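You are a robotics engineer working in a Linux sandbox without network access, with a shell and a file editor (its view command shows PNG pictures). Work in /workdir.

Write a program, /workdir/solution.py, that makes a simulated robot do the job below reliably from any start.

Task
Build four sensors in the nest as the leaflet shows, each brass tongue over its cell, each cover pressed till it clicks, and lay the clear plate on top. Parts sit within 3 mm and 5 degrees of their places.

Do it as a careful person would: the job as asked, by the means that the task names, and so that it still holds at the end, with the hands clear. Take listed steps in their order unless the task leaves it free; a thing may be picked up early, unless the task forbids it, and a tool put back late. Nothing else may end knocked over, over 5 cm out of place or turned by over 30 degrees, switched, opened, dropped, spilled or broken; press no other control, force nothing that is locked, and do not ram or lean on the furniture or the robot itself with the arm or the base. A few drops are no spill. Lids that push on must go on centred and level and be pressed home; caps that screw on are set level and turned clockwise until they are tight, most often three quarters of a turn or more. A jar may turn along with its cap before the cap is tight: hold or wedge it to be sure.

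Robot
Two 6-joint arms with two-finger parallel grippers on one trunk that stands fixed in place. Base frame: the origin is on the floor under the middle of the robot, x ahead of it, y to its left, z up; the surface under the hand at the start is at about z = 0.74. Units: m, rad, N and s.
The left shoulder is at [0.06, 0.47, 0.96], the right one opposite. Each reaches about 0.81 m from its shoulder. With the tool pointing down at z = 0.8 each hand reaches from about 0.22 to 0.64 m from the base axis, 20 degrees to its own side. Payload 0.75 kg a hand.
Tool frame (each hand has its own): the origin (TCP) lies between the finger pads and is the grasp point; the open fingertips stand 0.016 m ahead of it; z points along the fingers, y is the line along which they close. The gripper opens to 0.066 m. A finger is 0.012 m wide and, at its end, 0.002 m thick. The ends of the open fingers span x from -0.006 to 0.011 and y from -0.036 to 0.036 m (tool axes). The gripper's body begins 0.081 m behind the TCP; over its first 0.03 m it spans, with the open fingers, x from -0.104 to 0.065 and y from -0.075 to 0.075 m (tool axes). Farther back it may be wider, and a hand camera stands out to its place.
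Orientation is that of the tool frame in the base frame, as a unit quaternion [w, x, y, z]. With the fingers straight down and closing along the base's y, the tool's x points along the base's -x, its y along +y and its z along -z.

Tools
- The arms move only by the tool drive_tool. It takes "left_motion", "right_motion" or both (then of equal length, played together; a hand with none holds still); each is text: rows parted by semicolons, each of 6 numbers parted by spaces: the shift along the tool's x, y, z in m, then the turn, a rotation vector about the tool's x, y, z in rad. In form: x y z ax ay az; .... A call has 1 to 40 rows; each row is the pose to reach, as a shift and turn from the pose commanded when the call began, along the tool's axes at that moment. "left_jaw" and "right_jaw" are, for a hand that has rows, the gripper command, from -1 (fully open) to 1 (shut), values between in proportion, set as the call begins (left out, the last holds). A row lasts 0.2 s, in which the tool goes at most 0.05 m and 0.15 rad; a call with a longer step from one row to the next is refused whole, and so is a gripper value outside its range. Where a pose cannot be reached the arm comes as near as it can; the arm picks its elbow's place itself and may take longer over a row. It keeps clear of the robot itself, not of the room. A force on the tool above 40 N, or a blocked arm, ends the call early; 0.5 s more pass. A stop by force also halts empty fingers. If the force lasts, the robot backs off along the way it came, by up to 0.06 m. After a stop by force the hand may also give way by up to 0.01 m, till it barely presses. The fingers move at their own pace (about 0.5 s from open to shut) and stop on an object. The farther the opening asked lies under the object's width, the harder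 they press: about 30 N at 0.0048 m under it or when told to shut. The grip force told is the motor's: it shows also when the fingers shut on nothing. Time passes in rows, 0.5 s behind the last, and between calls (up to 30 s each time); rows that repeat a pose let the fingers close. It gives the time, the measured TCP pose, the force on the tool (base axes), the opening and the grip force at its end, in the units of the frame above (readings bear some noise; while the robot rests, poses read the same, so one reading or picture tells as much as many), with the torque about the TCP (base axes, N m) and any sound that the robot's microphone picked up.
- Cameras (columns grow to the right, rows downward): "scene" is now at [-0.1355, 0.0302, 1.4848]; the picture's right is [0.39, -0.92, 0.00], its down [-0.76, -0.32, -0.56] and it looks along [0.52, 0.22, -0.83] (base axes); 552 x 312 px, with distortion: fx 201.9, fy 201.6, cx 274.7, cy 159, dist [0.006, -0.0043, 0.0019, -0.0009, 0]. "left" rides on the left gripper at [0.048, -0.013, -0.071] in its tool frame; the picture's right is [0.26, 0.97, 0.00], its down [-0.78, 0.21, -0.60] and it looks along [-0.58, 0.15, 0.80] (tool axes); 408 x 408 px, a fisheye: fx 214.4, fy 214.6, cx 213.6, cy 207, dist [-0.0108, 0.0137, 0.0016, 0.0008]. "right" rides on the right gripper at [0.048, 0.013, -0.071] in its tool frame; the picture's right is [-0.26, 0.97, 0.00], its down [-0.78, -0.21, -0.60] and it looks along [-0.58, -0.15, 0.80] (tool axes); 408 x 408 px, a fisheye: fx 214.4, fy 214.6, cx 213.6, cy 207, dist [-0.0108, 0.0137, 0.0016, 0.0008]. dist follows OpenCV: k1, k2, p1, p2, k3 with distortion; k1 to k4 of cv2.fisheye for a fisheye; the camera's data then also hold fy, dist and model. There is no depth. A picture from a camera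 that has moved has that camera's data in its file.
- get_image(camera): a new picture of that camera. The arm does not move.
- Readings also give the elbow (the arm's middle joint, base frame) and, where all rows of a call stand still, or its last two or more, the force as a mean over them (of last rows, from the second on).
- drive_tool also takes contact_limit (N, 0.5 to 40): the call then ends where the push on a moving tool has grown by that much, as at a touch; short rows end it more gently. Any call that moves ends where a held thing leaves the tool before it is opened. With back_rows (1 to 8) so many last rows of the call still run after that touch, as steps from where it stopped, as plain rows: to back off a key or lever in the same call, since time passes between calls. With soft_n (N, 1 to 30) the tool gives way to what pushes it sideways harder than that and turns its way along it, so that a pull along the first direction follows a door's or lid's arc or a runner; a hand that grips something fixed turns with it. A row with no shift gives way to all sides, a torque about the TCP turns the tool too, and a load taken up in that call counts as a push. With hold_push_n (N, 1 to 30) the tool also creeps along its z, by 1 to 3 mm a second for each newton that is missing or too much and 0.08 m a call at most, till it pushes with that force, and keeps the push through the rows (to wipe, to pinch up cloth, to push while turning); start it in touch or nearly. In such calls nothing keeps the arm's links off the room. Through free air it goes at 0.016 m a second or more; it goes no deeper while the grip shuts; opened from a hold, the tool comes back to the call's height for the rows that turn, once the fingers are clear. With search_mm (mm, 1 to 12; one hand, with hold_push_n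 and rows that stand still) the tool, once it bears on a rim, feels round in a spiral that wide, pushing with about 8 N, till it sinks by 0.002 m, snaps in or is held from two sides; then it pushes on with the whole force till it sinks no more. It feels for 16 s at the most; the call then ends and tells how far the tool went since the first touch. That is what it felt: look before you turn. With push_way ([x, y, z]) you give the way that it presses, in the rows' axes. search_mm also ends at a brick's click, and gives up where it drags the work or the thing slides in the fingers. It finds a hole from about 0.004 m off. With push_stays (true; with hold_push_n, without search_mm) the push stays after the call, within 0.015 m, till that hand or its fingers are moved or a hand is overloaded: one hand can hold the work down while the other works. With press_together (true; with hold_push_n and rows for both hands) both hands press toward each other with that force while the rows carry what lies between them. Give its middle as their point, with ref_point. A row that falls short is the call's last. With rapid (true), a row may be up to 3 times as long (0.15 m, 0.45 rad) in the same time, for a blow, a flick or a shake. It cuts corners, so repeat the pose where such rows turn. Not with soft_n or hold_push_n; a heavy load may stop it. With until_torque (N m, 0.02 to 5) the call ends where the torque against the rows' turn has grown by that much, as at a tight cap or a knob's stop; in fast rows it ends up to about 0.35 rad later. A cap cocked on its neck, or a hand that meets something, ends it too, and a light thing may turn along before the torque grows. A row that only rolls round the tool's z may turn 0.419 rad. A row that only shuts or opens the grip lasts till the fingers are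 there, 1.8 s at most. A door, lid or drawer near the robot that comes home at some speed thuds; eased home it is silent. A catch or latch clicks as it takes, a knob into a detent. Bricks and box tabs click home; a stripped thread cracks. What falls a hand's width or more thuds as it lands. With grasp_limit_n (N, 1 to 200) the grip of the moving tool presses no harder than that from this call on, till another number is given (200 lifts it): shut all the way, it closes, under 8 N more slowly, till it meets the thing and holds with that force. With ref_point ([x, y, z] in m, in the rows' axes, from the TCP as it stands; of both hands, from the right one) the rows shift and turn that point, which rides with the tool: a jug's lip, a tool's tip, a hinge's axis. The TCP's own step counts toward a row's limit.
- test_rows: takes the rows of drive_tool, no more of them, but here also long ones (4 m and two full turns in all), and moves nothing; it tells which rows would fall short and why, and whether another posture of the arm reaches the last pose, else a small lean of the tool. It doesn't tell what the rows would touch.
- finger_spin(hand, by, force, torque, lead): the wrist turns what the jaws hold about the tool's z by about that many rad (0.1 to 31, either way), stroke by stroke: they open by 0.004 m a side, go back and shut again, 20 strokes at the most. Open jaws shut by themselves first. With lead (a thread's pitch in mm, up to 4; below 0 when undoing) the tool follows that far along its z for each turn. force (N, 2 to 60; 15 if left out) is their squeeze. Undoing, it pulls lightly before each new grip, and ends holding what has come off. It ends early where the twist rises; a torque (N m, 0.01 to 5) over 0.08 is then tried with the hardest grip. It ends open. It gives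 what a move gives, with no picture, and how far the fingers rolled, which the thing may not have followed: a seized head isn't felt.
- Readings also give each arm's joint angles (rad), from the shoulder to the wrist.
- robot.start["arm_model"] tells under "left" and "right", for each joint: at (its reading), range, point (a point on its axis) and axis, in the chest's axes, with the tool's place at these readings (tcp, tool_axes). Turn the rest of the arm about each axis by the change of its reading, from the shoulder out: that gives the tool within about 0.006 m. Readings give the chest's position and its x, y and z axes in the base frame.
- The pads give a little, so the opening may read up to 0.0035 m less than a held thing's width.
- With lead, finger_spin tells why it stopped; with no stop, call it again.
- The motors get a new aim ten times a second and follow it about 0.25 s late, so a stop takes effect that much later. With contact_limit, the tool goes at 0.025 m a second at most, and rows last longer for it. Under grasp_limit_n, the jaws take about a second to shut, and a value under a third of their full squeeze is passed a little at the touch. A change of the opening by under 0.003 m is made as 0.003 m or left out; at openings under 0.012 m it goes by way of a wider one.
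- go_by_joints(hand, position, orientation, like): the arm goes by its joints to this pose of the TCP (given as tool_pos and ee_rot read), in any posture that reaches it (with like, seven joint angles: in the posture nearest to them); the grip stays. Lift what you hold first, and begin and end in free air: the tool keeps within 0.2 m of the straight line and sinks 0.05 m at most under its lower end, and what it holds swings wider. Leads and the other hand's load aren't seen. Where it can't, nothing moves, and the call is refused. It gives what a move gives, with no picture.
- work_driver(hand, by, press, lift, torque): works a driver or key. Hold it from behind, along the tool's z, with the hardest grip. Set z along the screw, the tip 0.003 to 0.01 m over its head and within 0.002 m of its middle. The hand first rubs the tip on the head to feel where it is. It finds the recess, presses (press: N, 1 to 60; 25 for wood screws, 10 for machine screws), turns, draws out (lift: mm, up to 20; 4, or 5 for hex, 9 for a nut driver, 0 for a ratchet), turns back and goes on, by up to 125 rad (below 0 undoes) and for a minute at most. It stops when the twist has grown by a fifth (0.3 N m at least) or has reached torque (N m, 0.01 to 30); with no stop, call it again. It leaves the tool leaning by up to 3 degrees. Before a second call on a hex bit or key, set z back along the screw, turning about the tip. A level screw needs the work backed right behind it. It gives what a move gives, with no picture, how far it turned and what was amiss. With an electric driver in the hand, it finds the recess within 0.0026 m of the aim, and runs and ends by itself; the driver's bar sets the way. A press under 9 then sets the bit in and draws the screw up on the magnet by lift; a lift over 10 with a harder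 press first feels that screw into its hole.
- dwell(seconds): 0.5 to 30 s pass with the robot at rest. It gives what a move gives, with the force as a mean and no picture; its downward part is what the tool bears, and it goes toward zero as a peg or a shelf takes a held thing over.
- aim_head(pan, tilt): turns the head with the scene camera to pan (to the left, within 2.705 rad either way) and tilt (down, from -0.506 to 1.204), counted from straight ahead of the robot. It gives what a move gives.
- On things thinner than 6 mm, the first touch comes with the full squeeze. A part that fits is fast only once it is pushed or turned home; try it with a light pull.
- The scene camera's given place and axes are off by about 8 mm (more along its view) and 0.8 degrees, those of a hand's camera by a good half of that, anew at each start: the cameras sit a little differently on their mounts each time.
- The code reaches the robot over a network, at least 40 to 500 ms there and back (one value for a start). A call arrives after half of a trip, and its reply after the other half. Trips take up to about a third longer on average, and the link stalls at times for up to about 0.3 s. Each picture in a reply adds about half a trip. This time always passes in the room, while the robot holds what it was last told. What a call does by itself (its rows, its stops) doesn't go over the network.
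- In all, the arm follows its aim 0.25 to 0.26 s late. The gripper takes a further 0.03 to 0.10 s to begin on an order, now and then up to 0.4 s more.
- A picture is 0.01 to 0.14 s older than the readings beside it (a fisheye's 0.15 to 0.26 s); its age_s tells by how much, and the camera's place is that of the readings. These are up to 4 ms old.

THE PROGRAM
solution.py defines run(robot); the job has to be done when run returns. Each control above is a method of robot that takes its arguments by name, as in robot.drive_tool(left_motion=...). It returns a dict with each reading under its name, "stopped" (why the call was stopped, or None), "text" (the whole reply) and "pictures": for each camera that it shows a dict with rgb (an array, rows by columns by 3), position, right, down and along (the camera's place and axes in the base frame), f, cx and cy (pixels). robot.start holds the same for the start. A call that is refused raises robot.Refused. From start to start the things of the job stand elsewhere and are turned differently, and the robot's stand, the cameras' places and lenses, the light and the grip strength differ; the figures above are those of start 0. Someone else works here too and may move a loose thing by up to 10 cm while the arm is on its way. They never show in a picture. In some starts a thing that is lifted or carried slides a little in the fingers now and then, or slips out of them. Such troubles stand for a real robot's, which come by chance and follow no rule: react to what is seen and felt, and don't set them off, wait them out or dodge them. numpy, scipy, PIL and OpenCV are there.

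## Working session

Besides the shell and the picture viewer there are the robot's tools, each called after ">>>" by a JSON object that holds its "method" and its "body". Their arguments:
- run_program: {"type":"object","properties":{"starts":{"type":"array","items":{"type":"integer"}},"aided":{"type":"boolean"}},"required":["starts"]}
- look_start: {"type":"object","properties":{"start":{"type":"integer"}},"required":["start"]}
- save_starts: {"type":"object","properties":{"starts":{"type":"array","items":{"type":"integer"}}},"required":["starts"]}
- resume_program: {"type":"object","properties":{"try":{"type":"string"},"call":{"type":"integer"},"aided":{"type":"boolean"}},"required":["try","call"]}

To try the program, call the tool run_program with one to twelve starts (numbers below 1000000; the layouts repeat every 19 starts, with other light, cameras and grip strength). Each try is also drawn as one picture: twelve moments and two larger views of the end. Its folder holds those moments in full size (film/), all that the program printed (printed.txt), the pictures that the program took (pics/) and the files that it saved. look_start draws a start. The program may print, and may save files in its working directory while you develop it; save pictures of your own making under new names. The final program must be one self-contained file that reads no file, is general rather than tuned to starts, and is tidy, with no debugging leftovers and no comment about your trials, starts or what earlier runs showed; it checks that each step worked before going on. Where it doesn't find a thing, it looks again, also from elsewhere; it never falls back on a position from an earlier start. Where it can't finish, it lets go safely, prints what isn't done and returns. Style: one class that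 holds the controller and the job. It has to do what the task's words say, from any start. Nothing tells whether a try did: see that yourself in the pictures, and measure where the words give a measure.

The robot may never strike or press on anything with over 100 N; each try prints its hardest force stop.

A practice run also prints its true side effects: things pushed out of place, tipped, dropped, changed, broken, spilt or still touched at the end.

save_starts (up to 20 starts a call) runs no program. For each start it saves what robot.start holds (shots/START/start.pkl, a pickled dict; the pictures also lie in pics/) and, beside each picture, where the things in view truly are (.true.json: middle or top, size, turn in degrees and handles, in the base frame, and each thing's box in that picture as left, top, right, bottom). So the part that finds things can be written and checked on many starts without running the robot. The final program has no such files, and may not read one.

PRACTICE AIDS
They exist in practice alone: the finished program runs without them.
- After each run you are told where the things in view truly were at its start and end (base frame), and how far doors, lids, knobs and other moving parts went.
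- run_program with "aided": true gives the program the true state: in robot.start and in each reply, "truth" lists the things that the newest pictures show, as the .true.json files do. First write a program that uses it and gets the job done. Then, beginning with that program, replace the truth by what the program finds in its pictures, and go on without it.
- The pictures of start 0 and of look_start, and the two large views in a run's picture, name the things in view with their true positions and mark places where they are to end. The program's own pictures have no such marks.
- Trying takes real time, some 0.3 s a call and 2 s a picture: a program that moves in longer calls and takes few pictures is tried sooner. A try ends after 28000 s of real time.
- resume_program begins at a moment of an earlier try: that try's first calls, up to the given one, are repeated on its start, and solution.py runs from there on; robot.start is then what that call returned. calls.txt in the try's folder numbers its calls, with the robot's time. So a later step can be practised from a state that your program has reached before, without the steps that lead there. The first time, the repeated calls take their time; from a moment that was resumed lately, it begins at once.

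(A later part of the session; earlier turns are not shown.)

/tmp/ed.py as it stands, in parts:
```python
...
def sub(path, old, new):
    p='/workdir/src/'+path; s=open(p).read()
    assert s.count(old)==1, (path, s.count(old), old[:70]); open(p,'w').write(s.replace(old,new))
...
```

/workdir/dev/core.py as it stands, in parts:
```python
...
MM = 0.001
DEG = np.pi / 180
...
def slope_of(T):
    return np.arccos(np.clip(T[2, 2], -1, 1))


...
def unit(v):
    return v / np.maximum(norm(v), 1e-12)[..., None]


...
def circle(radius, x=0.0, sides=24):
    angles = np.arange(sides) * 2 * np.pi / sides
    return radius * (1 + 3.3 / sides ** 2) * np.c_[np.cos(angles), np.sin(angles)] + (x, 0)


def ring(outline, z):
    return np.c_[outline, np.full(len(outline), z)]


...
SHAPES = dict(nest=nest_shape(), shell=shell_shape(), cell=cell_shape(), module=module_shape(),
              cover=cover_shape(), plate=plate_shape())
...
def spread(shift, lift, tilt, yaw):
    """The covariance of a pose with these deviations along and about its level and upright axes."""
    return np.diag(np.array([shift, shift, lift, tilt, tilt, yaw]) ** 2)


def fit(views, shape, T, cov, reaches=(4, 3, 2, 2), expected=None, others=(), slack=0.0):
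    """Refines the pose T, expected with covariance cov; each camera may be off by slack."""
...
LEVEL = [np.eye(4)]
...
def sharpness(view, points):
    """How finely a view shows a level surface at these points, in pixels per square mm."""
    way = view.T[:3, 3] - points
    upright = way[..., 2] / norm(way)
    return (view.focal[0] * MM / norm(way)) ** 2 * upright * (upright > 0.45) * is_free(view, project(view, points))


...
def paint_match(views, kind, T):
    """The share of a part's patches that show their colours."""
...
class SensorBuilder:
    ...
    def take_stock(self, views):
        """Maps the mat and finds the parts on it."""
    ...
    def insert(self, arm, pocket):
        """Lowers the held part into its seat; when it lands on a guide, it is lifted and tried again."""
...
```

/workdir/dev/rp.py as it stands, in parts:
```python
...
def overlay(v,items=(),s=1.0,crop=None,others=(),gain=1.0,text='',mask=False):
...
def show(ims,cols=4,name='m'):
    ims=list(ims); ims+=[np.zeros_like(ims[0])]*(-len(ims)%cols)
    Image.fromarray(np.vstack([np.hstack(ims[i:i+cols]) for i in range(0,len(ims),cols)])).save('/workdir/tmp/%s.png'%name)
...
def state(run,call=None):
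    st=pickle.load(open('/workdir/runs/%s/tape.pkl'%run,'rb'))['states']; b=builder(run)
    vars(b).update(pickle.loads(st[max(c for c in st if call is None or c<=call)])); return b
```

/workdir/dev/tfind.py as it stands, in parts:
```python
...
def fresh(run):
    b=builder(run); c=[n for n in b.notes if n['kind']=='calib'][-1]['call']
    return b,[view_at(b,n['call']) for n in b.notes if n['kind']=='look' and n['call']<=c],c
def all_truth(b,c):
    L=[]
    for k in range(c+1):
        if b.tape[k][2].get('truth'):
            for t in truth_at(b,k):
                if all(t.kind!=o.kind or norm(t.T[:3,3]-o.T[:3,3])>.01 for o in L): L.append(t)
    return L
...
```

```bash
cd /workdir; sed -n 300,600p src/g_job.py; cat dev/hooks.py dev/tfind.py
```

```text
                raise Mishap("the fingers were held up")
        self.set_gap(arm, 0.0)

    def pull_nest(self):
        """Draws the nest a little nearer, by one pin, if a pocket is hard to reach; tells whether it did."""
        def reach(T):
            return max(min(norm((T @ pocket)[:2, 3] - arm.shoulder[:2]) for arm in self.arms) for pocket in POCKETS)

        if self.nest_home is None or norm(self.nest.T[:3, 3] - self.nest_home[:3, 3]) > LEEWAY + 0.02:
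            self.nest_home = self.nest.T
        goals = [pose(shift) @ self.nest_home for shift in grid((LEEWAY, 2 * MM), (LEEWAY, 2 * MM), (0, 1)) if norm(shift) < LEEWAY]
        goal = min(goals, key=lambda T: max(reach(T), EASY_REACH - 5 * MM) + 0.1 * norm(T[:3, 3] - self.nest_home[:3, 3]))
        if reach(self.nest.T) < max(reach(goal), EASY_REACH) + 7 * MM or self.pulls >= MOST_PULLS:
            return False
        self.pulls += 1
        pins = np.array([[-PIN_X, 0, 0], [PIN_X, 0, 0]])
        ways = (apply(goal, pins) - apply(self.nest.T, pins)) * (1, 1, 0)
        pin, way = max(zip(pins, ways), key=lambda pair: norm(pair[1]))
        options = self.options("pin", self.nest.T @ pose(pin), False)
        options = [o for o in options if strain(o.arm, pose(way) @ o.T) < 2 and self.has_room(o.T, 0.03, self.obstacles())]
        if not options:
            return False
        arm, grip = options[0].arm, options[0].grip
        self.travel(arm, self.aloft(arm, options[0].T), 0.03)
        self.track_nest(self.look(arm), 8 * MM)
        T, self.nest_lost = self.nest.T @ pose(pin) @ grip.T, True
        self.glide(arm, backed_off(T, 14 * MM))
        self.close_on(arm, T, grip.width)
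        lead = np.zeros(3)
        for _ in range(6):
            self.glide(arm, drawn_in(arm, pose(way + lead) @ T), 3 * MM)
            short = (T[:3, 3] + way - self.tool(arm)[:3, 3]) * (1, 1, 0)
            if norm(short) < 4 * MM or norm(lead) > 0.04:
                break
            lead += 0.8 * short
        self.glide(arm, self.tool(arm))
        self.set_gap(arm, 0.03)
        self.lift(arm, 0.035, 8 * MM)
        self.seek_nest()
        return True

    def pick(self, plan):
        """Takes a loose part as planned."""
        arm, part, grip = plan.arm, plan.part, plan.grip
        part.T = plan.source
        self.attempts.append(Record(arm=arm, T=plan.T, place=part.T[:3, 3]))
        self.travel(arm, drawn_in(arm, backed_off(plan.T, 0.02) @ pose((0, 0, -0.035))), grip.width + plan.opening)
        views = [self.look(arm)]
        self.relocate(views, part, 16 * MM)
        if strain(arm, part.T @ grip.T) == np.inf or norm(change(plan.source, part.T) * (1, 1, 1, 0.05, 0.05, 0.05)) > 8 * MM:
            raise Mishap(f"the {part.kind} needs another grip")
        self.glide(arm, backed_off(part.T @ grip.T, 14 * MM))
        views.append(self.look(arm))
        self.relocate(views, part, 4 * MM)
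        self.close_on(arm, part.T @ grip.T, grip.width)
        slip = change(grip.T, inverse(part.T) @ self.tool(arm)) * (1, 0, 1, 0, 1, 0)
        part.grip, part.rough, part.width, arm.held = inverse(changed(grip.T, slip)), grip.rough, grip.width, part
        self.forget(part)
        if not self.holds(arm):
            self.release(arm)
            self.lose(part, part.T[:3, 3], f"the grip on a {part.kind} missed")
        if part.kind in ("shell", "module", "cover"):
            self.taken &= map_distance(map_outline(moved_solids(SHAPES[part.kind].solids, part.T))) > 12 * MM
        part.moves, part.misfit, self.snapped = part.moves + 1, False, False
        self.lift(arm, 0.02, 6 * MM)
        if not self.holds(arm):
            raise Mishap(f"the {part.kind} slipped")

    def release(self, arm):
        """Opens the fingers as far as there is room and draws them clear."""
        part, arm.held = arm.held, None
        part.T = self.tool(arm) @ part.grip
        roomy = self.has_room(raised(self.tool(arm), 2.5 * MM), part.width + OPEN_WIDE + 3 * MM, self.obstacles())
        self.loose.append(part)
        self.set_gap(arm, part.width + (OPEN_WIDE if roomy else OPEN_NARROW))
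        self.lift(arm, 16 * MM)
        self.glide(arm, drawn_in(arm, raised(self.tool(arm), 8 * MM) @ pose((0, 0, -0.015))), gap=WIDEST)

    def lay_down(self, arm, T):
        """Lays the held part on the mat."""
        part = arm.held
        self.travel(arm, drawn_in(arm, raised(T @ inverse(part.grip), 0.02)))
        with suppress(Mishap):
            self.track_held(self.look(arm))
        self.glide(arm, drawn_in(arm, raised(T @ inverse(part.grip), -2.5 * MM)), step=4 * MM)
        self.release(arm)
        part.T = flat(*part.T[:2, 3], self.mat_height, yaw_of(part.T))

    def put_aside(self, arm):
        """Lays the held part on the nearest free place on the mat, or else back where it was."""
        part = arm.held
        poses, margin = self.free_places(part.kind)
        tools, obstacles = poses @ inverse(part.grip), self.obstacles()
        cost = strain(arm, tools) + 0.02 / margin + 5 * norm(tools[:, :3, 3] - self.nest.T[:3, 3])
        self.lay_down(arm, next((poses[k] for k in np.argsort(cost)[:100] if cost[k] < np.inf
                                 and self.has_room(raised(tools[k], 3 * MM), part.width + 2 * OPEN_WIDE, obstacles)), part.T))

    def sight_seat(self, arm, pocket, radius):
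        """Measures the held part and its seat in one picture; gives the seat's pose."""
        view, part = self.look(arm), arm.held
        self.track_held(view)
        self.track_nest(view, radius)
        if part.kind not in ("shell", "plate"):
            self.track_shell(view, pocket, 0.3 * MM)
        seat = self.seat(part.kind, pocket)
        if not reachable(arm, raised(seat @ inverse(part.grip), SEATS[part.kind].entry)):
            raise Mishap(f"the {part.kind}'s seat is out of this grip's reach")
        return seat

    def insert(self, arm, pocket):
        """Lowers the held part into its seat; when it lands on a guide, it is lifted and tried again."""
        part, fits = arm.held, SEATS[arm.held.kind]
        self.travel(arm, self.aloft(arm, self.seat(part.kind, pocket) @ inverse(part.grip)))
        seat = self.sight_seat(arm, pocket, 8 * MM)
        self.glide(arm, drawn_in(arm, raised(seat @ inverse(part.grip), fits.entry + 10 * MM)))
        seat = self.sight_seat(arm, pocket, 3 * MM)
        for attempt in range(MOST_LANDINGS):
            goal, ends = seat @ inverse(part.grip), apply(part.grip, ENDS[part.kind])
            if attempt or norm(change(tool_pose(arm, arm.goal), goal)[3:5]) > 0.025:
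                self.glide(arm, drawn_in(arm, raised(goal, fits.entry + 9 * MM)))
            if self.home_in(arm, raised(goal, fits.entry + 2.5 * MM), ends):
                self.land(arm, goal, ends)
                seat = self.sight_seat(arm, pocket, 2 * MM)
                miss = misplacement(part.kind, seat, self.tool(arm) @ part.grip)
                if self.may_let_go(part.kind, miss, attempt):
                    if part.kind == "plate":
                        self.lift(arm, -miss[:, 2].min() - 0.5 * MM, 2 * MM)
                    return
            elif attempt >= 2:
                break
            self.lift(arm, 11 * MM)
        self.missing += [(kind, seat[:3, 3]) for kind in KINDS if self.count(kind) > (kind == part.kind)]
        raise Mishap(f"the {part.kind} does not go in")

    def may_let_go(self, kind, miss, attempt):
        """Whether a part that misses its seat by so much is between its guides or will drop between them."""
        high, aside = miss[:, 2].mean() / SEATS[kind].entry, np.abs(miss[:, :2]).max() / SEATS[kind].play
        if kind == "plate":
            return miss[:, 2].max() < SEATS[kind].entry - 4 * MM
        return high < 1.3 and aside < 0.7 + 0.03 * attempt + 0.6 * max(1 - high / 0.55, 0)

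    def measure_laid(self, views, part, pocket):
        """Fits a part that lies in or near its seat; gives how high and how far aside it lies, against the limits."""
        kind, fits, before = part.kind, SEATS[part.kind], self.nest.T
        self.track_nest(views[-1], 4 * MM)
        for view in views[:-1]:
            view.T = self.nest.T @ inverse(before) @ view.T
        seat, shape, others = self.seat(kind, pocket), SHAPES[kind], self.obstacles(but=part).solids
        cov, starts = spread(3 * MM, 3 * MM, 0.1, 0.1), [seat @ tilt for tilt in SLIGHT_TILTS]
        found = fit(views, shape, seat, cov, (4, 3, 2, 2), others=others, slack=0.2 * MM)
        other = best_of(fit(views, shape, T, cov, (4, 3, 2, 2), others=others, slack=0.2 * MM)
                        for T in search(views[-1], shape, starts, grid(*[(9 * MM, 1.5 * MM)] * 2, (3 * MM, 3 * MM)), 1.0, others=others))
        found = other if other.score > found.score + 0.03 else found
        part.T, miss = found.T, misplacement(kind, seat, found.T)
        found.excess = max(miss[:, 2].max() / min(0.6 * fits.entry, 3.5 * MM), np.abs(miss[:, :2]).max() / (fits.play + 1.1 * MM))
        found.seen = found.score > KINDS[kind].sure * 0.55
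        return found

    def confirm(self, arm, part, pocket, views):
        """Checks that a part sits in its seat, from more sides if one picture leaves doubt."""
        more = self.look_at(arm, self.seat(part.kind, pocket)[:3, 3], CLOSE_VIEWS)
        while True:
            found = self.measure_laid(views, part, pocket) if views else Record(seen=False)
            beyond_doubt = found.seen and found.excess < 0.85 and len(views) > (part.kind in ("cell", "module"))
            if beyond_doubt or (view := next(more, None)) is None:
                break
            views.append(view)
        if not found.seen:
            self.lose(part, self.seat(part.kind, pocket)[:3, 3], f"the {part.kind} is not in its seat")
        if found.excess > 1 or part.kind == "cover" and not self.press_cover(pocket, part):
            part.misfit = True
            raise Mishap(f"the {part.kind} does not sit right")
        self.forget(part)
        if part.kind == "shell":
            within = inverse(self.nest.T) @ part.T
            self.sensors[pocket]["shell"] = flat(*within[:2, 3], 0, yaw_of(within))
            self.track_shell(views[-1], pocket, 1 * MM)
        else:
            self.sensors[pocket][part.kind] = COVER_HOME if part.kind == "cover" else SEATS[part.kind].T

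    def press_cover(self, pocket, part):
        """Presses the middle of a cover with the shut fingers, ever harder, until it clicks."""
        for _ in range(2):
            if self.snapped:
                break
            top, obstacles = apply(self.seat("cover", pocket), UP * 12 * MM), self.obstacles(but=part)
            ways = sorted(((strain(arm, T) + cost + 0.5 * arm.parked, arm, T) for arm in self.arms
                           for T, cost in pressing_poses(arm, top)), key=lambda way: way[0])
            _, arm, T = next((way for way in ways if way[0] < np.inf and self.has_room(way[2], 0.0, obstacles)), ways[0])
            self.travel(arm, drawn_in(arm, raised(T, 0.025)), 0.0)
            before = self.nest.T
            self.track_nest(self.look(arm), 4 * MM)
            T = self.nest.T @ inverse(before) @ T
            self.glide(arm, raised(T, 10 * MM))
            self.home_in(arm, raised(T, 4 * MM), PADS, (1.0, 0.6))
            self.lift(arm, -5 * MM)
            rest, give = joints_for(arm, arm.command), -jacobian(arm, self.joints(arm), TIP)[2] / STIFFNESS
            for force in PRESSES:
                if not self.snapped:
                    self.send(arm, [within_reach(rest + give * force)] * 3)
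            self.send(arm, [rest] * 2)
            self.lift(arm, 0.03, 8 * MM)
        return self.snapped

    # ------------------------------------------------------------ the job

    def steps_left(self):
        """The leaflet's steps that are still to do, each as a kind of part and the pockets that lack it."""
        steps = [(kind, [pocket for pocket in pockets if kind not in self.sensors[pocket]]) for kind, pockets in STEPS]
        return [(kind, lacking) for kind, lacking in steps if lacking]

    def install(self, kind, pockets):
        """Brings one part of this kind home in one of these pockets, or a stage nearer."""
        for part in self.loose:
            for pocket in pockets:
                seat = self.seat(kind, pocket)
                if part.kind == kind and not part.misfit and norm(part.T[:3, 3] - seat[:3, 3]) < 6 * MM:
                    return self.confirm(self.nearest_arm(seat[:3, 3]), part, pocket, [])
        if self.pull_nest():
            return None
        plan = self.plan(kind, pockets)
        if plan is None:
            return self.seek_everywhere()
        self.pick(plan)
        if plan.relay is not None:
            if plan.part.moves > MOST_MOVES:
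                raise CannotFinish(f"no grip brings the {kind} to its place")
            return self.lay_down(plan.arm, plan.relay)
        self.insert(plan.arm, plan.pocket)
        self.release(plan.arm)
        return self.confirm(plan.arm, plan.part, plan.pocket, [self.look(plan.arm)])

    def free_hands(self):
        """Brings both arms under control again and empties them."""
        for arm in self.arms:
            if arm.adrift:
                self.regain(arm)
            if arm.held is not None and self.gap(arm) < 0.5 * arm.held.width:
                self.missing.append((arm.held.kind, self.tool(arm)[:3, 3]))
                arm.held = None
        if self.nest_lost:
            self.seek_nest()
        for arm in self.arms:
            if arm.held is not None:
                self.put_aside(arm)

    def work(self):
        for _ in range(MOST_SETBACKS):
            try:
                self.free_hands()
                while self.missing:
                    self.seek(*self.missing.pop())
                while steps := self.steps_left():
                    self.install(*steps[0])
                return
            except Mishap as mishap:
                print(f"Setback: {mishap}.")
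        raise CannotFinish("too much went wrong")

    def withdraw(self):
        """Lays down what is held and takes both hands clear of the work."""
        self.nest_lost = False
        for _ in range(3):
            with suppress(Mishap, self.robot.Refused):
                self.free_hands()
                for arm in self.arms:
                    if not arm.parked:
                        self.park(arm)
                return

    def run(self):
        try:
            self.take_stock(self.get_bearings())
            self.work()
        except (CannotFinish, Mishap, self.robot.Refused) as reason:
            print(f"Stopping: {reason}.")
        self.withdraw()
        left = [f"{kind} in pocket {pocket + 1}" if kind != "plate" else kind for kind, pockets in self.steps_left() for pocket in pockets]
        print("Not done: " + ", ".join(left) + "." if left else "Four sensors are built and the plate lies on top.")


def run(robot):
    SensorBuilder(robot).run()
    def log(s, *a):
        line = '%4d ' % (len(s.robot.tape) - 1) + ' '.join(x if isinstance(x, str) else np.array2string(np.array(x), precision=1, floatmode='fixed') for x in a)
        open('log.txt', 'a').write(line + '\n')
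    def relocate(s, views, part, radius):
        T0 = part.T; _note(s, 'before', what=part.kind, view=views[-1].call, T=T0); r = super().relocate(views, part, radius)
        s.log('relocate', part.kind, '%.2f' % r.score, change(T0, part.T) * 1e3); _note(s, 'fit', what=part.kind, view=views[-1].call, T=part.T, how='relocate', score=r.score); return r
    def track_nest(s, view, radius):
        T0 = s.nest.T; r = super().track_nest(view, radius)
        s.log('nest %.2f %d' % (r.score, r.amount), change(T0, s.nest.T) * 1e3); _note(s, 'fit', what='nest', view=view.call, T=s.nest.T, how='nest', sensors=[dict(x) for x in s.sensors], score=r.score); return r
    def track_shell(s, view, pocket, doubt):
        r = super().track_shell(view, pocket, doubt)
        s.log('shell', str(pocket), '%.2f %d' % (r.score, r.amount), change(POCKETS[pocket], s.sensors[pocket]['shell'])[[0, 1, 5]] * 1e3); _note(s, 'fit', what='shell', view=view.call, T=r.T, how='shell', score=r.score); return r
    def track_held(s, view):
        p = view.arm.held; T0 = p.grip; r = super().track_held(view)
        s.log('held', p.kind, '%.2f %d' % (r.score, r.amount), change(T0, p.grip) * 1e3, 'gap %.1f' % (view.gap * 1e3), 'tip', apply(inverse(p.grip), TIP) * 1e3); _note(s, 'fit', what=p.kind, view=view.call, T=r.T, how='held', grip=p.grip, score=r.score); return r
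    def home_in(s, arm, T, points, *a, **kw):
        n = len(s.robot.tape); r = super().home_in(arm, T, points, *a, **kw)
        s.log('home' if r else 'HELDUP', 'n=%d' % (len(s.robot.tape) - n), ((apply(s.tool(arm), points) - apply(T, points)) * 1e3)[:2].ravel()); return r
    def install(s, kind, pockets):
        s.robot.states[len(s.robot.tape) - 1] = _pk.dumps({k: v for k, v in vars(s).items() if k not in ('robot', 'reading')})
        try: return super().install(kind, pockets)
        except Mishap as e: s.log('MISHAP', str(e), 'gaps', [s.gap(a) * 1e3 for a in s.arms]); raise
    def may_let_go(s, kind, miss, attempt):
        r = super().may_let_go(kind, miss, attempt); s.log('DOWN?', kind, str(r), 'xy', np.abs(miss[:, :2]).max(0) * 1e3, 'z', miss[:, 2] * 1e3, s.true(kind)); return r
    def true(s, kind, T=None):
        arm = [a for a in s.arms if not a.parked][0]
        p = (s.tool(arm) @ arm.held.grip if T is None else T)[:3, 3]
        L = [r['truth'] for _, _, r in s.robot.tape[-6:] if r.get('truth')]
        L = [t for t in (L[-1] if L else []) if kind in t['name']]
        if not L: return ''
        t = min(L, key=lambda t: norm(np.array(t['centre'])[:2] - p[:2]))
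        if norm(np.array(t['centre'])[:2] - p[:2]) > .04: return ''
        return 'TRUE z %.1f..%.1f tilt %d' % (*(np.array(t['foot_top_z']) * 1e3 - 765 - SEATS[kind].T[2, 3] * 1e3), t['tilt'])
    def measure_laid(s, views, part, pocket):
        r = super().measure_laid(views, part, pocket)
        s.log('LAID', part.kind, str(pocket), 'views %d score %.2f excess %.2f' % (len(views), r.score, r.excess), change(s.seat(part.kind, pocket), r.T) * 1e3, s.true(part.kind, r.T)); _note(s, 'fit', what=part.kind, view=views[-1].call, T=r.T, how='laid', score=r.score); return r
    def press_cover(s, *a):
        r = super().press_cover(*a); s.log('PRESS', str(r)); return r
    def note_loose(s, kind, T):
        s.log('FOUND', kind, T[:3, 3] * 1e3, 'yaw %d slope %d' % (yaw_of(T) / DEG, slope_of(T) / DEG)); return super().note_loose(kind, T)
    def seek(s, kind, point):
        s.log('SEEK', kind, point * 1e3); return super().seek(kind, point)
    def seek_everywhere(s):
        s.log('RESURVEY'); return super().seek_everywhere()
    def plan(s, kind, pockets):
        p = super().plan(kind, pockets)
        if p: s.log('PLAN', kind, str(p.pocket), p.arm.name, 'relay' if p.relay is not None else '', 'rough' * p.grip.rough, 'narrow' * (p.opening < .007), 'lean %d' % (np.arctan2(-p.grip.T[2, 0], -p.grip.T[2, 2]) / DEG), 'cost %.1f' % p.cost, p.part.T[:3, 3] * 1e3, 'slope %d' % (slope_of(p.part.T) / DEG))
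        return p
    def seek_nest(s):
        T0 = s.nest.T; super().seek_nest(); s.log('NESTAT', s.nest.T[:3, 3] * 1e3, yaw_of(s.nest.T) / DEG, 'moved', (s.nest.T[:3, 3] - T0[:3, 3]) * 1e3)
    def anchor(s, arm, T):
        s.log('ANCHOR', arm.name); return super().anchor(arm, T)
"""python3 dev/tfind.py RUN... : offline stock taking vs truth"""
import sys; sys.path.insert(0,'/workdir/dev')
from rp import *
import core
def fresh(run):
    b=builder(run); c=[n for n in b.notes if n['kind']=='calib'][-1]['call']
    return b,[view_at(b,n['call']) for n in b.notes if n['kind']=='look' and n['call']<=c],c
def all_truth(b,c):
    L=[]
    for k in range(c+1):
        if b.tape[k][2].get('truth'):
            for t in truth_at(b,k):
                if all(t.kind!=o.kind or norm(t.T[:3,3]-o.T[:3,3])>.01 for o in L): L.append(t)
    return L
if __name__=='__main__':
  idf=core.identify
  for run in sys.argv[1:]:
    b,V,c=fresh(run); F={}
    def spy(views,kind,*a): r=idf(views,kind,*a); F.setdefault(kind,[]).append(r); return r
    core.identify=spy; t0=time.time(); b.take_stock(V); tr=all_truth(b,c); out=[]
    for kind in KINDS:
        row=[]; P=[p for p in b.loose if p.kind==kind]
        for p in P:
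            f=[f for f in F[kind] if f.score and f.T is p.T][0]; t=min((t for t in tr if t.kind==kind),key=lambda t:norm(t.T[:2,3]-p.T[:2,3])); ok=norm(t.T[:2,3]-p.T[:2,3])<.03
            bad=ok and abs(t.tilt-slope_of(p.T)/DEG)>8
            row.append('%.2f%s%s'%(f.score,'' if ok else '?',('/%d'%(slope_of(p.T)/DEG)+('!%d'%t.tilt if bad else '')) if slope_of(p.T)>.1 or bad else ''))
        other=max((f.score for f in F[kind] if f.score and all(norm(f.T[:2,3]-p.T[:2,3])>.035 for p in P)),default=0)
        out.append('%s %s (%.2f)%s'%(kind[:3],' '.join(row),other,' MISSING'*bool(b.count(kind))))
    print(run[4:],'%.0fs'%(time.time()-t0),' | '.join(out))
```

```bash
cd /workdir; cat > tmp/t1.py <<'E'
import sys; sys.path.insert(0,'/workdir/dev')
from rp import *
import core, tfind
b,V,c=tfind.fresh('017_start1')
idf=core.identify; jd=core.judged
def spy(views,kind,place,ground,tilts):
    r=idf(views,kind,place,ground,tilts)
    if kind=='module': print(kind,np.round(place*1e3),'L' if tilts is LEVEL else 'T','%.2f'%r.score, np.round(r.T[:3,3]*1e3) if r.score else '', '%d'%(slope_of(r.T)/DEG) if r.score else '', getattr(r,'dbg',''))
    return r
def jd2(result,views,kind):
    s=result.score; facing = max(unit(view.T[:3, 3] - result.T[:3, 3]) @ result.T[:3, 2] for view in views)
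    r=jd(result,views,kind); r.dbg='raw %.2f facing %.2f paint %.2f'%(s,facing,paint_match(views,kind,result.T)); return r
core.identify=spy; core.judged=jd2
b.take_stock(V)
for t in tfind.all_truth(b,c):
    if t.kind=='module': print(np.round(t.T[:3,3]*1e3),t.tilt)
E
python3 tmp/t1.py
```

```text
module [ 440. -364.  753.] L 0.51 [ 443. -365.  739.] 0 raw 0.51 facing 0.96 paint 1.00
module [320.  82. 753.] L 0.40 [320.  83. 750.] 0 raw 0.41 facing 0.99 paint 0.96
module [320.  82. 753.] T 0.40 [320.  83. 750.] 2 raw 0.41 facing 0.99 paint 0.97
module [ 330. -264.  753.] L 0.43 [ 331. -263.  750.] 0 raw 0.46 facing 0.96 paint 0.92
module [ 330. -264.  753.] T 0.44 [ 331. -263.  750.] 1 raw 0.46 facing 0.95 paint 0.92
module [ 456. -230.  753.] L 0.07 [ 459. -230.  752.] 0 raw 0.17 facing 1.00 paint 0.17
module [ 456. -230.  753.] T 0.13 [ 457. -229.  764.] 56 raw 0.26 facing 0.55 paint 0.28
module [ 314. -202.  753.] L 0.09 [ 317. -200.  745.] 0 raw 0.19 facing 0.87 paint 0.24
module [ 314. -202.  753.] T 0.14 [ 322. -201.  754.] 48 raw 0.27 facing 0.59 paint 0.31
module [ 456. -172.  753.] L 0.07 [ 458. -172.  757.] 0 raw 0.18 facing 0.98 paint 0.14
module [ 456. -172.  753.] T 0.07 [ 458. -171.  758.] 5 raw 0.18 facing 0.99 paint 0.12
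module [330.   8. 753.] L 0.17 [328.  11. 748.] 0 raw 0.29 facing 0.95 paint 0.40
module [330.   8. 753.] T 0.15 [327.  14. 739.] 45 raw 0.26 facing 0.77 paint 0.41
module [ 458. -288.  753.] L 0.07 [ 455. -287.  758.] 0 raw 0.18 facing 0.96 paint 0.14
module [ 458. -288.  753.] T 0.07 [ 456. -288.  758.] 40 raw 0.17 facing 0.85 paint 0.14
module [ 456. -116.  753.] L 0.07 [ 458. -113.  752.] 0 raw 0.17 facing 0.93 paint 0.13
module [ 456. -116.  753.] T 0.08 [ 455. -112.  757.] 22 raw 0.19 facing 0.78 paint 0.15
module [330.  38. 753.] L 0.15 [326.  33. 748.] 0 raw 0.29 facing 0.97 paint 0.33
module [330.  38. 753.] T 0.15 [327.  35. 744.] 15 raw 0.30 facing 0.95 paint 0.28
module [328. 116. 753.] L 0.11 [327. 110. 749.] 0 raw 0.26 facing 0.99 paint 0.19
[ 296. -207.  754.] 57
[310.  79. 751.] 0
[ 318. -268.  751.] 0
[ 428. -369.  740.] 0
```

```bash
cd /workdir; cat dev/rp.py; grep -n "FOUND module" runs/017_start1/log.txt; cat dev/wrap.py | head -80
```

```text
"""offline helpers: load tapes, rebuild views, draw overlays"""
import sys,pickle,glob,time; sys.path.insert(0,'/workdir/dev')
from core import *
from PIL import Image
np.set_printoptions(precision=4,suppress=True,linewidth=190)
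def load(run):
    d=pickle.load(open(glob.glob('/workdir/runs/%s/tape.pkl'%run)[0],'rb')); return d['tape'],d['notes']
def fat(r):
    if not r.get('pictures'): return r
    return {**r,'pictures':{c:{**p,'rgb':cv2.imdecode(p['png'],1)} for c,p in r['pictures'].items()}}
class Replay:
    Refused=type('Refused',(Exception,),{})
    def __init__(s,tape): s.tape=tape; s.k=0; s.start=fat(tape[0][2])
    def __getattr__(s,name):
        def call(**kw):
            s.k+=1; n,_,r=s.tape[s.k]; assert n==name,(s.k,n,name); return fat(r)
        return call
def builder(run):
    tape,notes=load(run); b=SensorBuilder(Replay(tape if (tape[0][2].get('pictures') or {}).get('left') else load('013_start5')[0])); b.notes=notes; b.tape=tape
    c=[n for n in notes if n['kind']=='calib']
    if c:
        for a in b.arms: vars(a).update(c[-1]['arms'][a.name])
        b.nest=Record(kind='nest',T=c[-1]['nest']); b.mat_height=b.nest.T[2,3]-NEST_HEIGHT
    return b
def view_at(b,call):
    n=[n for n in b.notes if n['kind']=='look' and n['call']==call][0]
    v=make_view(fat(b.tape[call][2])['pictures'][n['arm']]); v.arm=[a for a in b.arms if a.name==n['arm']][0]; v.q=n['q']; v.gap=n['gap']; v.call=call
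    return b.placed(v)
def all_views(b): return [view_at(b,n['call']) for n in b.notes if n['kind']=='look']
COL=[(255,0,255),(255,255,0),(0,255,0),(0,160,255)]
def overlay(v,items=(),s=1.0,crop=None,others=(),gain=1.0,text='',mask=False):
    im=np.clip(255*(v.rgb/255.)**(1/gain),0,255).astype(np.uint8)
    if mask: im[cv2.morphologyEx(v.free.astype(np.uint8),cv2.MORPH_GRADIENT,np.ones((2,2)))>0]=(255,0,0)
    im=cv2.resize(im,None,fx=s,fy=s,interpolation=cv2.INTER_CUBIC)
    for k,(m,T) in enumerate(items):
        i,w=edges_in_view(v,m,T,others)
        if len(i):
          for u in (project(v,apply(T,m.at[i]))+.5)*s-.5: cv2.circle(im,(int(u[0]*16),int(u[1]*16)),12,COL[k%4],-1,cv2.LINE_AA,4)
    if crop is not None:
        c,r=crop; c=project(v,np.array(c)[None])[0] if len(c)==3 else c; im=cv2.getRectSubPix(im,(int(round(2*r*s)),)*2,(float(int(c[0]*s)),float(int(c[1]*s))))
    im=np.ascontiguousarray(im[::-1,::-1]); cv2.putText(im,text,(3,13),0,.45,(255,255,0),1,cv2.LINE_AA); return im
def show(ims,cols=4,name='m'):
    ims=list(ims); ims+=[np.zeros_like(ims[0])]*(-len(ims)%cols)
    Image.fromarray(np.vstack([np.hstack(ims[i:i+cols]) for i in range(0,len(ims),cols)])).save('/workdir/tmp/%s.png'%name)
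NAMES={'sensor shell':'shell','button cell':'cell','radio module':'module','snap cover':'cover','weight plate':'plate','sensor nest':'nest'}
def truth_at(b,call):
    while not b.tape[call][2].get('truth'): call-=1
    T=b.tape[call][2]['truth']; T=T['things'] if isinstance(T,dict) else T; out=[]
    for t in T:
        k=NAMES[t['name']]; P=flat(*t['centre'],t['yaw']*DEG)@pose({'shell':(0,-.0205,-.012),'module':(.0075,0,-.004),'cell':(0,0,-.0025),'cover':(0,0,-.006),'plate':(0,0,-.017),'nest':(0,0,-.014)}[k])
        out.append(Record(kind=k,T=P,tilt=t['tilt']))
    return out
def calibrated(run):
    tape,notes=load(run); b=SensorBuilder(Replay(tape)); b.tape=tape; b.notes=notes; V=b.get_bearings(); return b,V
def state(run,call=None):
    st=pickle.load(open('/workdir/runs/%s/tape.pkl'%run,'rb'))['states']; b=builder(run)
    vars(b).update(pickle.loads(st[max(c for c in st if call is None or c<=call)])); return b
13:  53 FOUND module [ 442.9 -364.7  738.7] yaw 95 slope 0
14:  53 FOUND module [319.9  83.3 750.0] yaw -51 slope 0
15:  53 FOUND module [ 331.1 -262.8  750.2] yaw 99 slope 0
16:  53 FOUND module [ 315.6 -202.1  748.4] yaw -178 slope 56

# ---- development logger
import pickle as _pk, time as _time, traceback as _tb
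_PLAIN = ('clock', 'chest position', 'chest axes', 'head pan, tilt')
class _Tape:
    def __init__(s, robot): s.r = robot; s.start = robot.start; s.Refused = robot.Refused; s.tape = [('start', {}, s.slim(robot.start))]; s.notes = []; s.states = {}; s.truth = robot.start.get('truth')
    def slim(s, d): return {k: ({c: {**{a: b for a, b in p.items() if a != 'rgb'}, 'png': cv2.imencode('.png', p['rgb'])[1]} for c, p in v.items() if c != 'scene'} if k == 'pictures' and v else v) for k, v in d.items()}
    def __getattr__(s, name):
        def call(**kw):
            out = getattr(s.r, name)(**kw); s.tape.append((name, kw, s.slim(out)))
            for line in out['text'].splitlines():
                if line.split(':')[0] not in _PLAIN and not line.startswith(('left', 'right', 'truth', 'stops so far')): open('log.txt', 'a').write('%4d TEXT %s\n' % (len(s.tape) - 1, line[:200])) if name != 'get_image' else 0
            return out
        return call
def _note(b, kind, **kw): b.robot.notes.append(dict(kind=kind, call=len(b.robot.tape) - 1, **kw))
class _Dev(SensorBuilder):
    def follow(s, arm, path, *a, **kw):
        q0 = s.joints(arm); out = super().follow(arm, path, *a, **kw)
        _note(s, 'move', arm=arm.name, q0=q0, goal=path[-1], before=path[-2] if len(path) > 1 else q0, cmd=joints_for(arm, arm.command) + arm.offset, q=s.joints(arm), held=arm.held and arm.held.kind, offset=arm.offset.copy(), n=len(path), ok=out)
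        return out
    def look(s, arm):
        v = super().look(arm); v.call = len(s.robot.tape) - 1
        _note(s, 'look', arm=arm.name, q=v.q, gap=v.gap, T=v.T); return v
    def calibrate_mount(s, arm, views):
        m = arm.mount; r = super().calibrate_mount(arm, views); s.log('mount', arm.name, 'score %.2f' % r, change(np.eye(4), arm.mount @ inverse(m)) * 1e3); return r
    def calibrate_joints(s, sightings):
        r = super().calibrate_joints(sightings)
        s.log('calib rms %.2f' % r, [sum(v.arm is a for v, _, _ in sightings) for a in s.arms], 'nest', s.nest.T[:3, 3] * 1e3, yaw_of(s.nest.T) / DEG)
        _note(s, 'calib', arms={a.name: dict(offset=a.offset.copy(), mount=a.mount, seen_mount=a.seen_mount) for a in s.arms}, nest=s.nest.T, rms=r); return r
#DEVHOOKS
def run(robot):
    np.set_printoptions(suppress=True, linewidth=200); t = _Tape(robot); t0 = _time.time()
    try: _Dev(t).run()
    except Exception: print(_tb.format_exc()[-700:])
    print('real %.0f s cpu %.0f' % (_time.time() - t0, _time.process_time()))
    _pk.dump(dict(tape=t.tape, notes=t.notes, states=t.states), open('tape.pkl', 'wb'))
```

```bash
cd /workdir; cat > tmp/t2.py <<'E'
import sys; sys.path.insert(0,'/workdir/dev')
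from rp import *
import core, tfind
b,V,c=tfind.fresh('017_start1')
st=state('017_start1',60)
T=[p.T for p in st.loose if p.kind=='module' and slope_of(p.T)>.5][0]
print(T)
place=T[:3,3]
around = place + ring(circle(28 * 0.7 * MM, sides=8), 0)
worth = [sharpness(view, around).mean() * (sharpness(view, around) > 0).mean() ** 2 for view in V]
o=np.argsort(worth)[::-1][:8]
ims=[]
for k in o:
    v=V[k]; f=unit(v.T[:3,3]-place)@T[:3,2]
    ims.append(overlay(v,[(SHAPES['module'],T)],5,(place,30),text='%d w%.2f f%.2f'%(k,worth[k],f)))
show(ims)
vs=[V[k] for k in o[:3]]
r=fit(vs,SHAPES['module'],T,spread(.01,.006,.3,.2),(3,2,2),slack=.002); print(r.score, paint_match(vs,'module',r.T))
E
python3 tmp/t2.py
```

```text
[[-0.5465  0.0255 -0.8371  0.3156]
 [-0.0126 -0.9997 -0.0223 -0.2021]
 [-0.8374 -0.0017  0.5466  0.7484]
 [ 0.      0.      0.      1.    ]]
0.39654769994621514 0.4444444444444444
```

View /workdir/tmp/m.png

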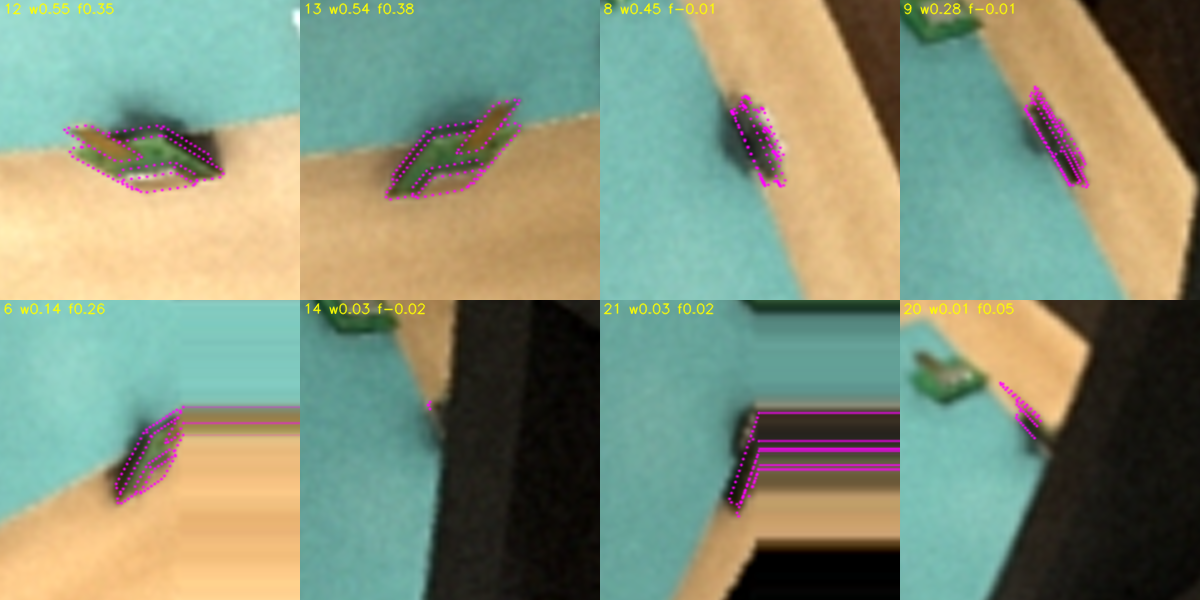

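```bash
cd /workdir; cat dev/ed.py; python3 - <<'E'
import sys; sys.path.insert(0,'dev')
from ed import *
sub('src/d_find.py','''    facing = max(unit(view.T[:3, 3] - result.T[:3, 3]) @ result.T[:3, 2] for view in views)
    result.score *= (0.3 + 0.7 * paint_match(views, kind, result.T)) * np.clip(facing / 0.55, 0, 1) ** 2
''','''    facing = np.array([unit(view.T[:3, 3] - result.T[:3, 3]) @ result.T[:3, 2] for view in views])
    paint = paint_match([view for view, f in zip(views, facing) if f >= facing.max() - 0.3], kind, result.T)
    result.score *= (0.3 + 0.7 * paint) * np.clip(facing.max() / (0.55 if kind == "cell" else 0.3), 0, 1) ** 2
''')
E
python3 dev/build.py dev/hooks.py; python3 dev/tfind.py 017_start1 017_start2 & python3 dev/tfind.py 017_start4 017_start3; wait
```

```text
import sys
def sub(path, old, new):
    p='/workdir/src/'+path; s=open(p).read()
    assert s.count(old)==1, (path, s.count(old), old[:70]); open(p,'w').write(s.replace(old,new))
def between(path, start, end, new):
    p='/workdir/src/'+path; s=open(p).read(); i=s.index(start); j=s.index(end,i+1); assert s.count(start)==1,(start,s.count(start)); open(p,'w').write(s[:i]+new+s[j:])
1832 lines
start1 60s pla 0.51 (0.27) | she 0.55 0.54 0.51 0.47 (0.23) | cov 0.79 0.72? 0.71? 0.63/24 (0.41) | mod 0.51 0.43 0.40 (0.17) MISSING | cel 0.75 0.72 0.72 0.69 (0.30)
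start2 53s pla 0.53 (0.35) | she 0.54 0.52 0.51 0.47 (0.21) | cov 0.76? 0.71 0.69 0.65 (0.24) | mod 0.56 0.49 0.45 0.44 (0.17) | cel 0.73 0.73 0.72 0.72 (0.33)
start4 61s pla 0.51 (0.23) | she 0.51 0.51 0.45/15 0.42/26 (0.20) | cov 0.74 0.70? 0.66 0.56?/27 (0.40) | mod 0.59 0.50 0.46 0.42 (0.09) | cel 0.76 0.71 0.69 0.66 (0.37)
start3 53s pla 0.51 (0.26) | she 0.56 0.52 0.52 0.52 (0.22) | cov 0.72? 0.71? 0.69 0.67 (0.40) | mod 0.49 0.44/37 0.39 0.38/34 (0.10) | cel 0.71 0.68 0.64 0.64 (0.27)Traceback (most recent call last):
  File "<stdin>", line 3, in <module>
  File "/workdir/dev/ed.py", line 3, in sub
    p='/workdir/src/'+path; s=open(p).read()
                              ~~~~^^^
FileNotFoundError: [Errno 2] No such file or directory: '/workdir/src/src/d_find.py'
```

```bash
cd /workdir; python3 - <<'E'
import sys; sys.path.insert(0,'dev')
from ed import *
sub('d_find.py','''    facing = max(unit(view.T[:3, 3] - result.T[:3, 3]) @ result.T[:3, 2] for view in views)
    result.score *= (0.3 + 0.7 * paint_match(views, kind, result.T)) * np.clip(facing / 0.55, 0, 1) ** 2
''','''    facing = np.array([unit(view.T[:3, 3] - result.T[:3, 3]) @ result.T[:3, 2] for view in views])
    paint = paint_match([view for view, f in zip(views, facing) if f >= facing.max() - 0.3], kind, result.T)
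    result.score *= (0.3 + 0.7 * paint) * np.clip(facing.max() / (0.55 if kind == "cell" else 0.3), 0, 1) ** 2
''')
E
python3 dev/build.py dev/hooks.py; python3 dev/tfind.py 017_start1 & python3 dev/tfind.py 017_start2; wait
```

```text
1833 lines
start2 61s pla 0.53 (0.35) | she 0.54 0.52 0.51 0.47 (0.21) | cov 0.76? 0.71 0.69 0.65 (0.42) | mod 0.56 0.49 0.45 0.44 (0.17) | cel 0.73 0.73 0.72 0.72 (0.33)
start1 66s pla 0.51 (0.33) | she 0.55 0.54 0.51 0.47 (0.23) | cov 0.79 0.72? 0.71? 0.63/24 (0.41) | mod 0.51 0.43 0.40 0.27/56 (0.20) | cel 0.75 0.72 0.72 0.69 (0.31)
```

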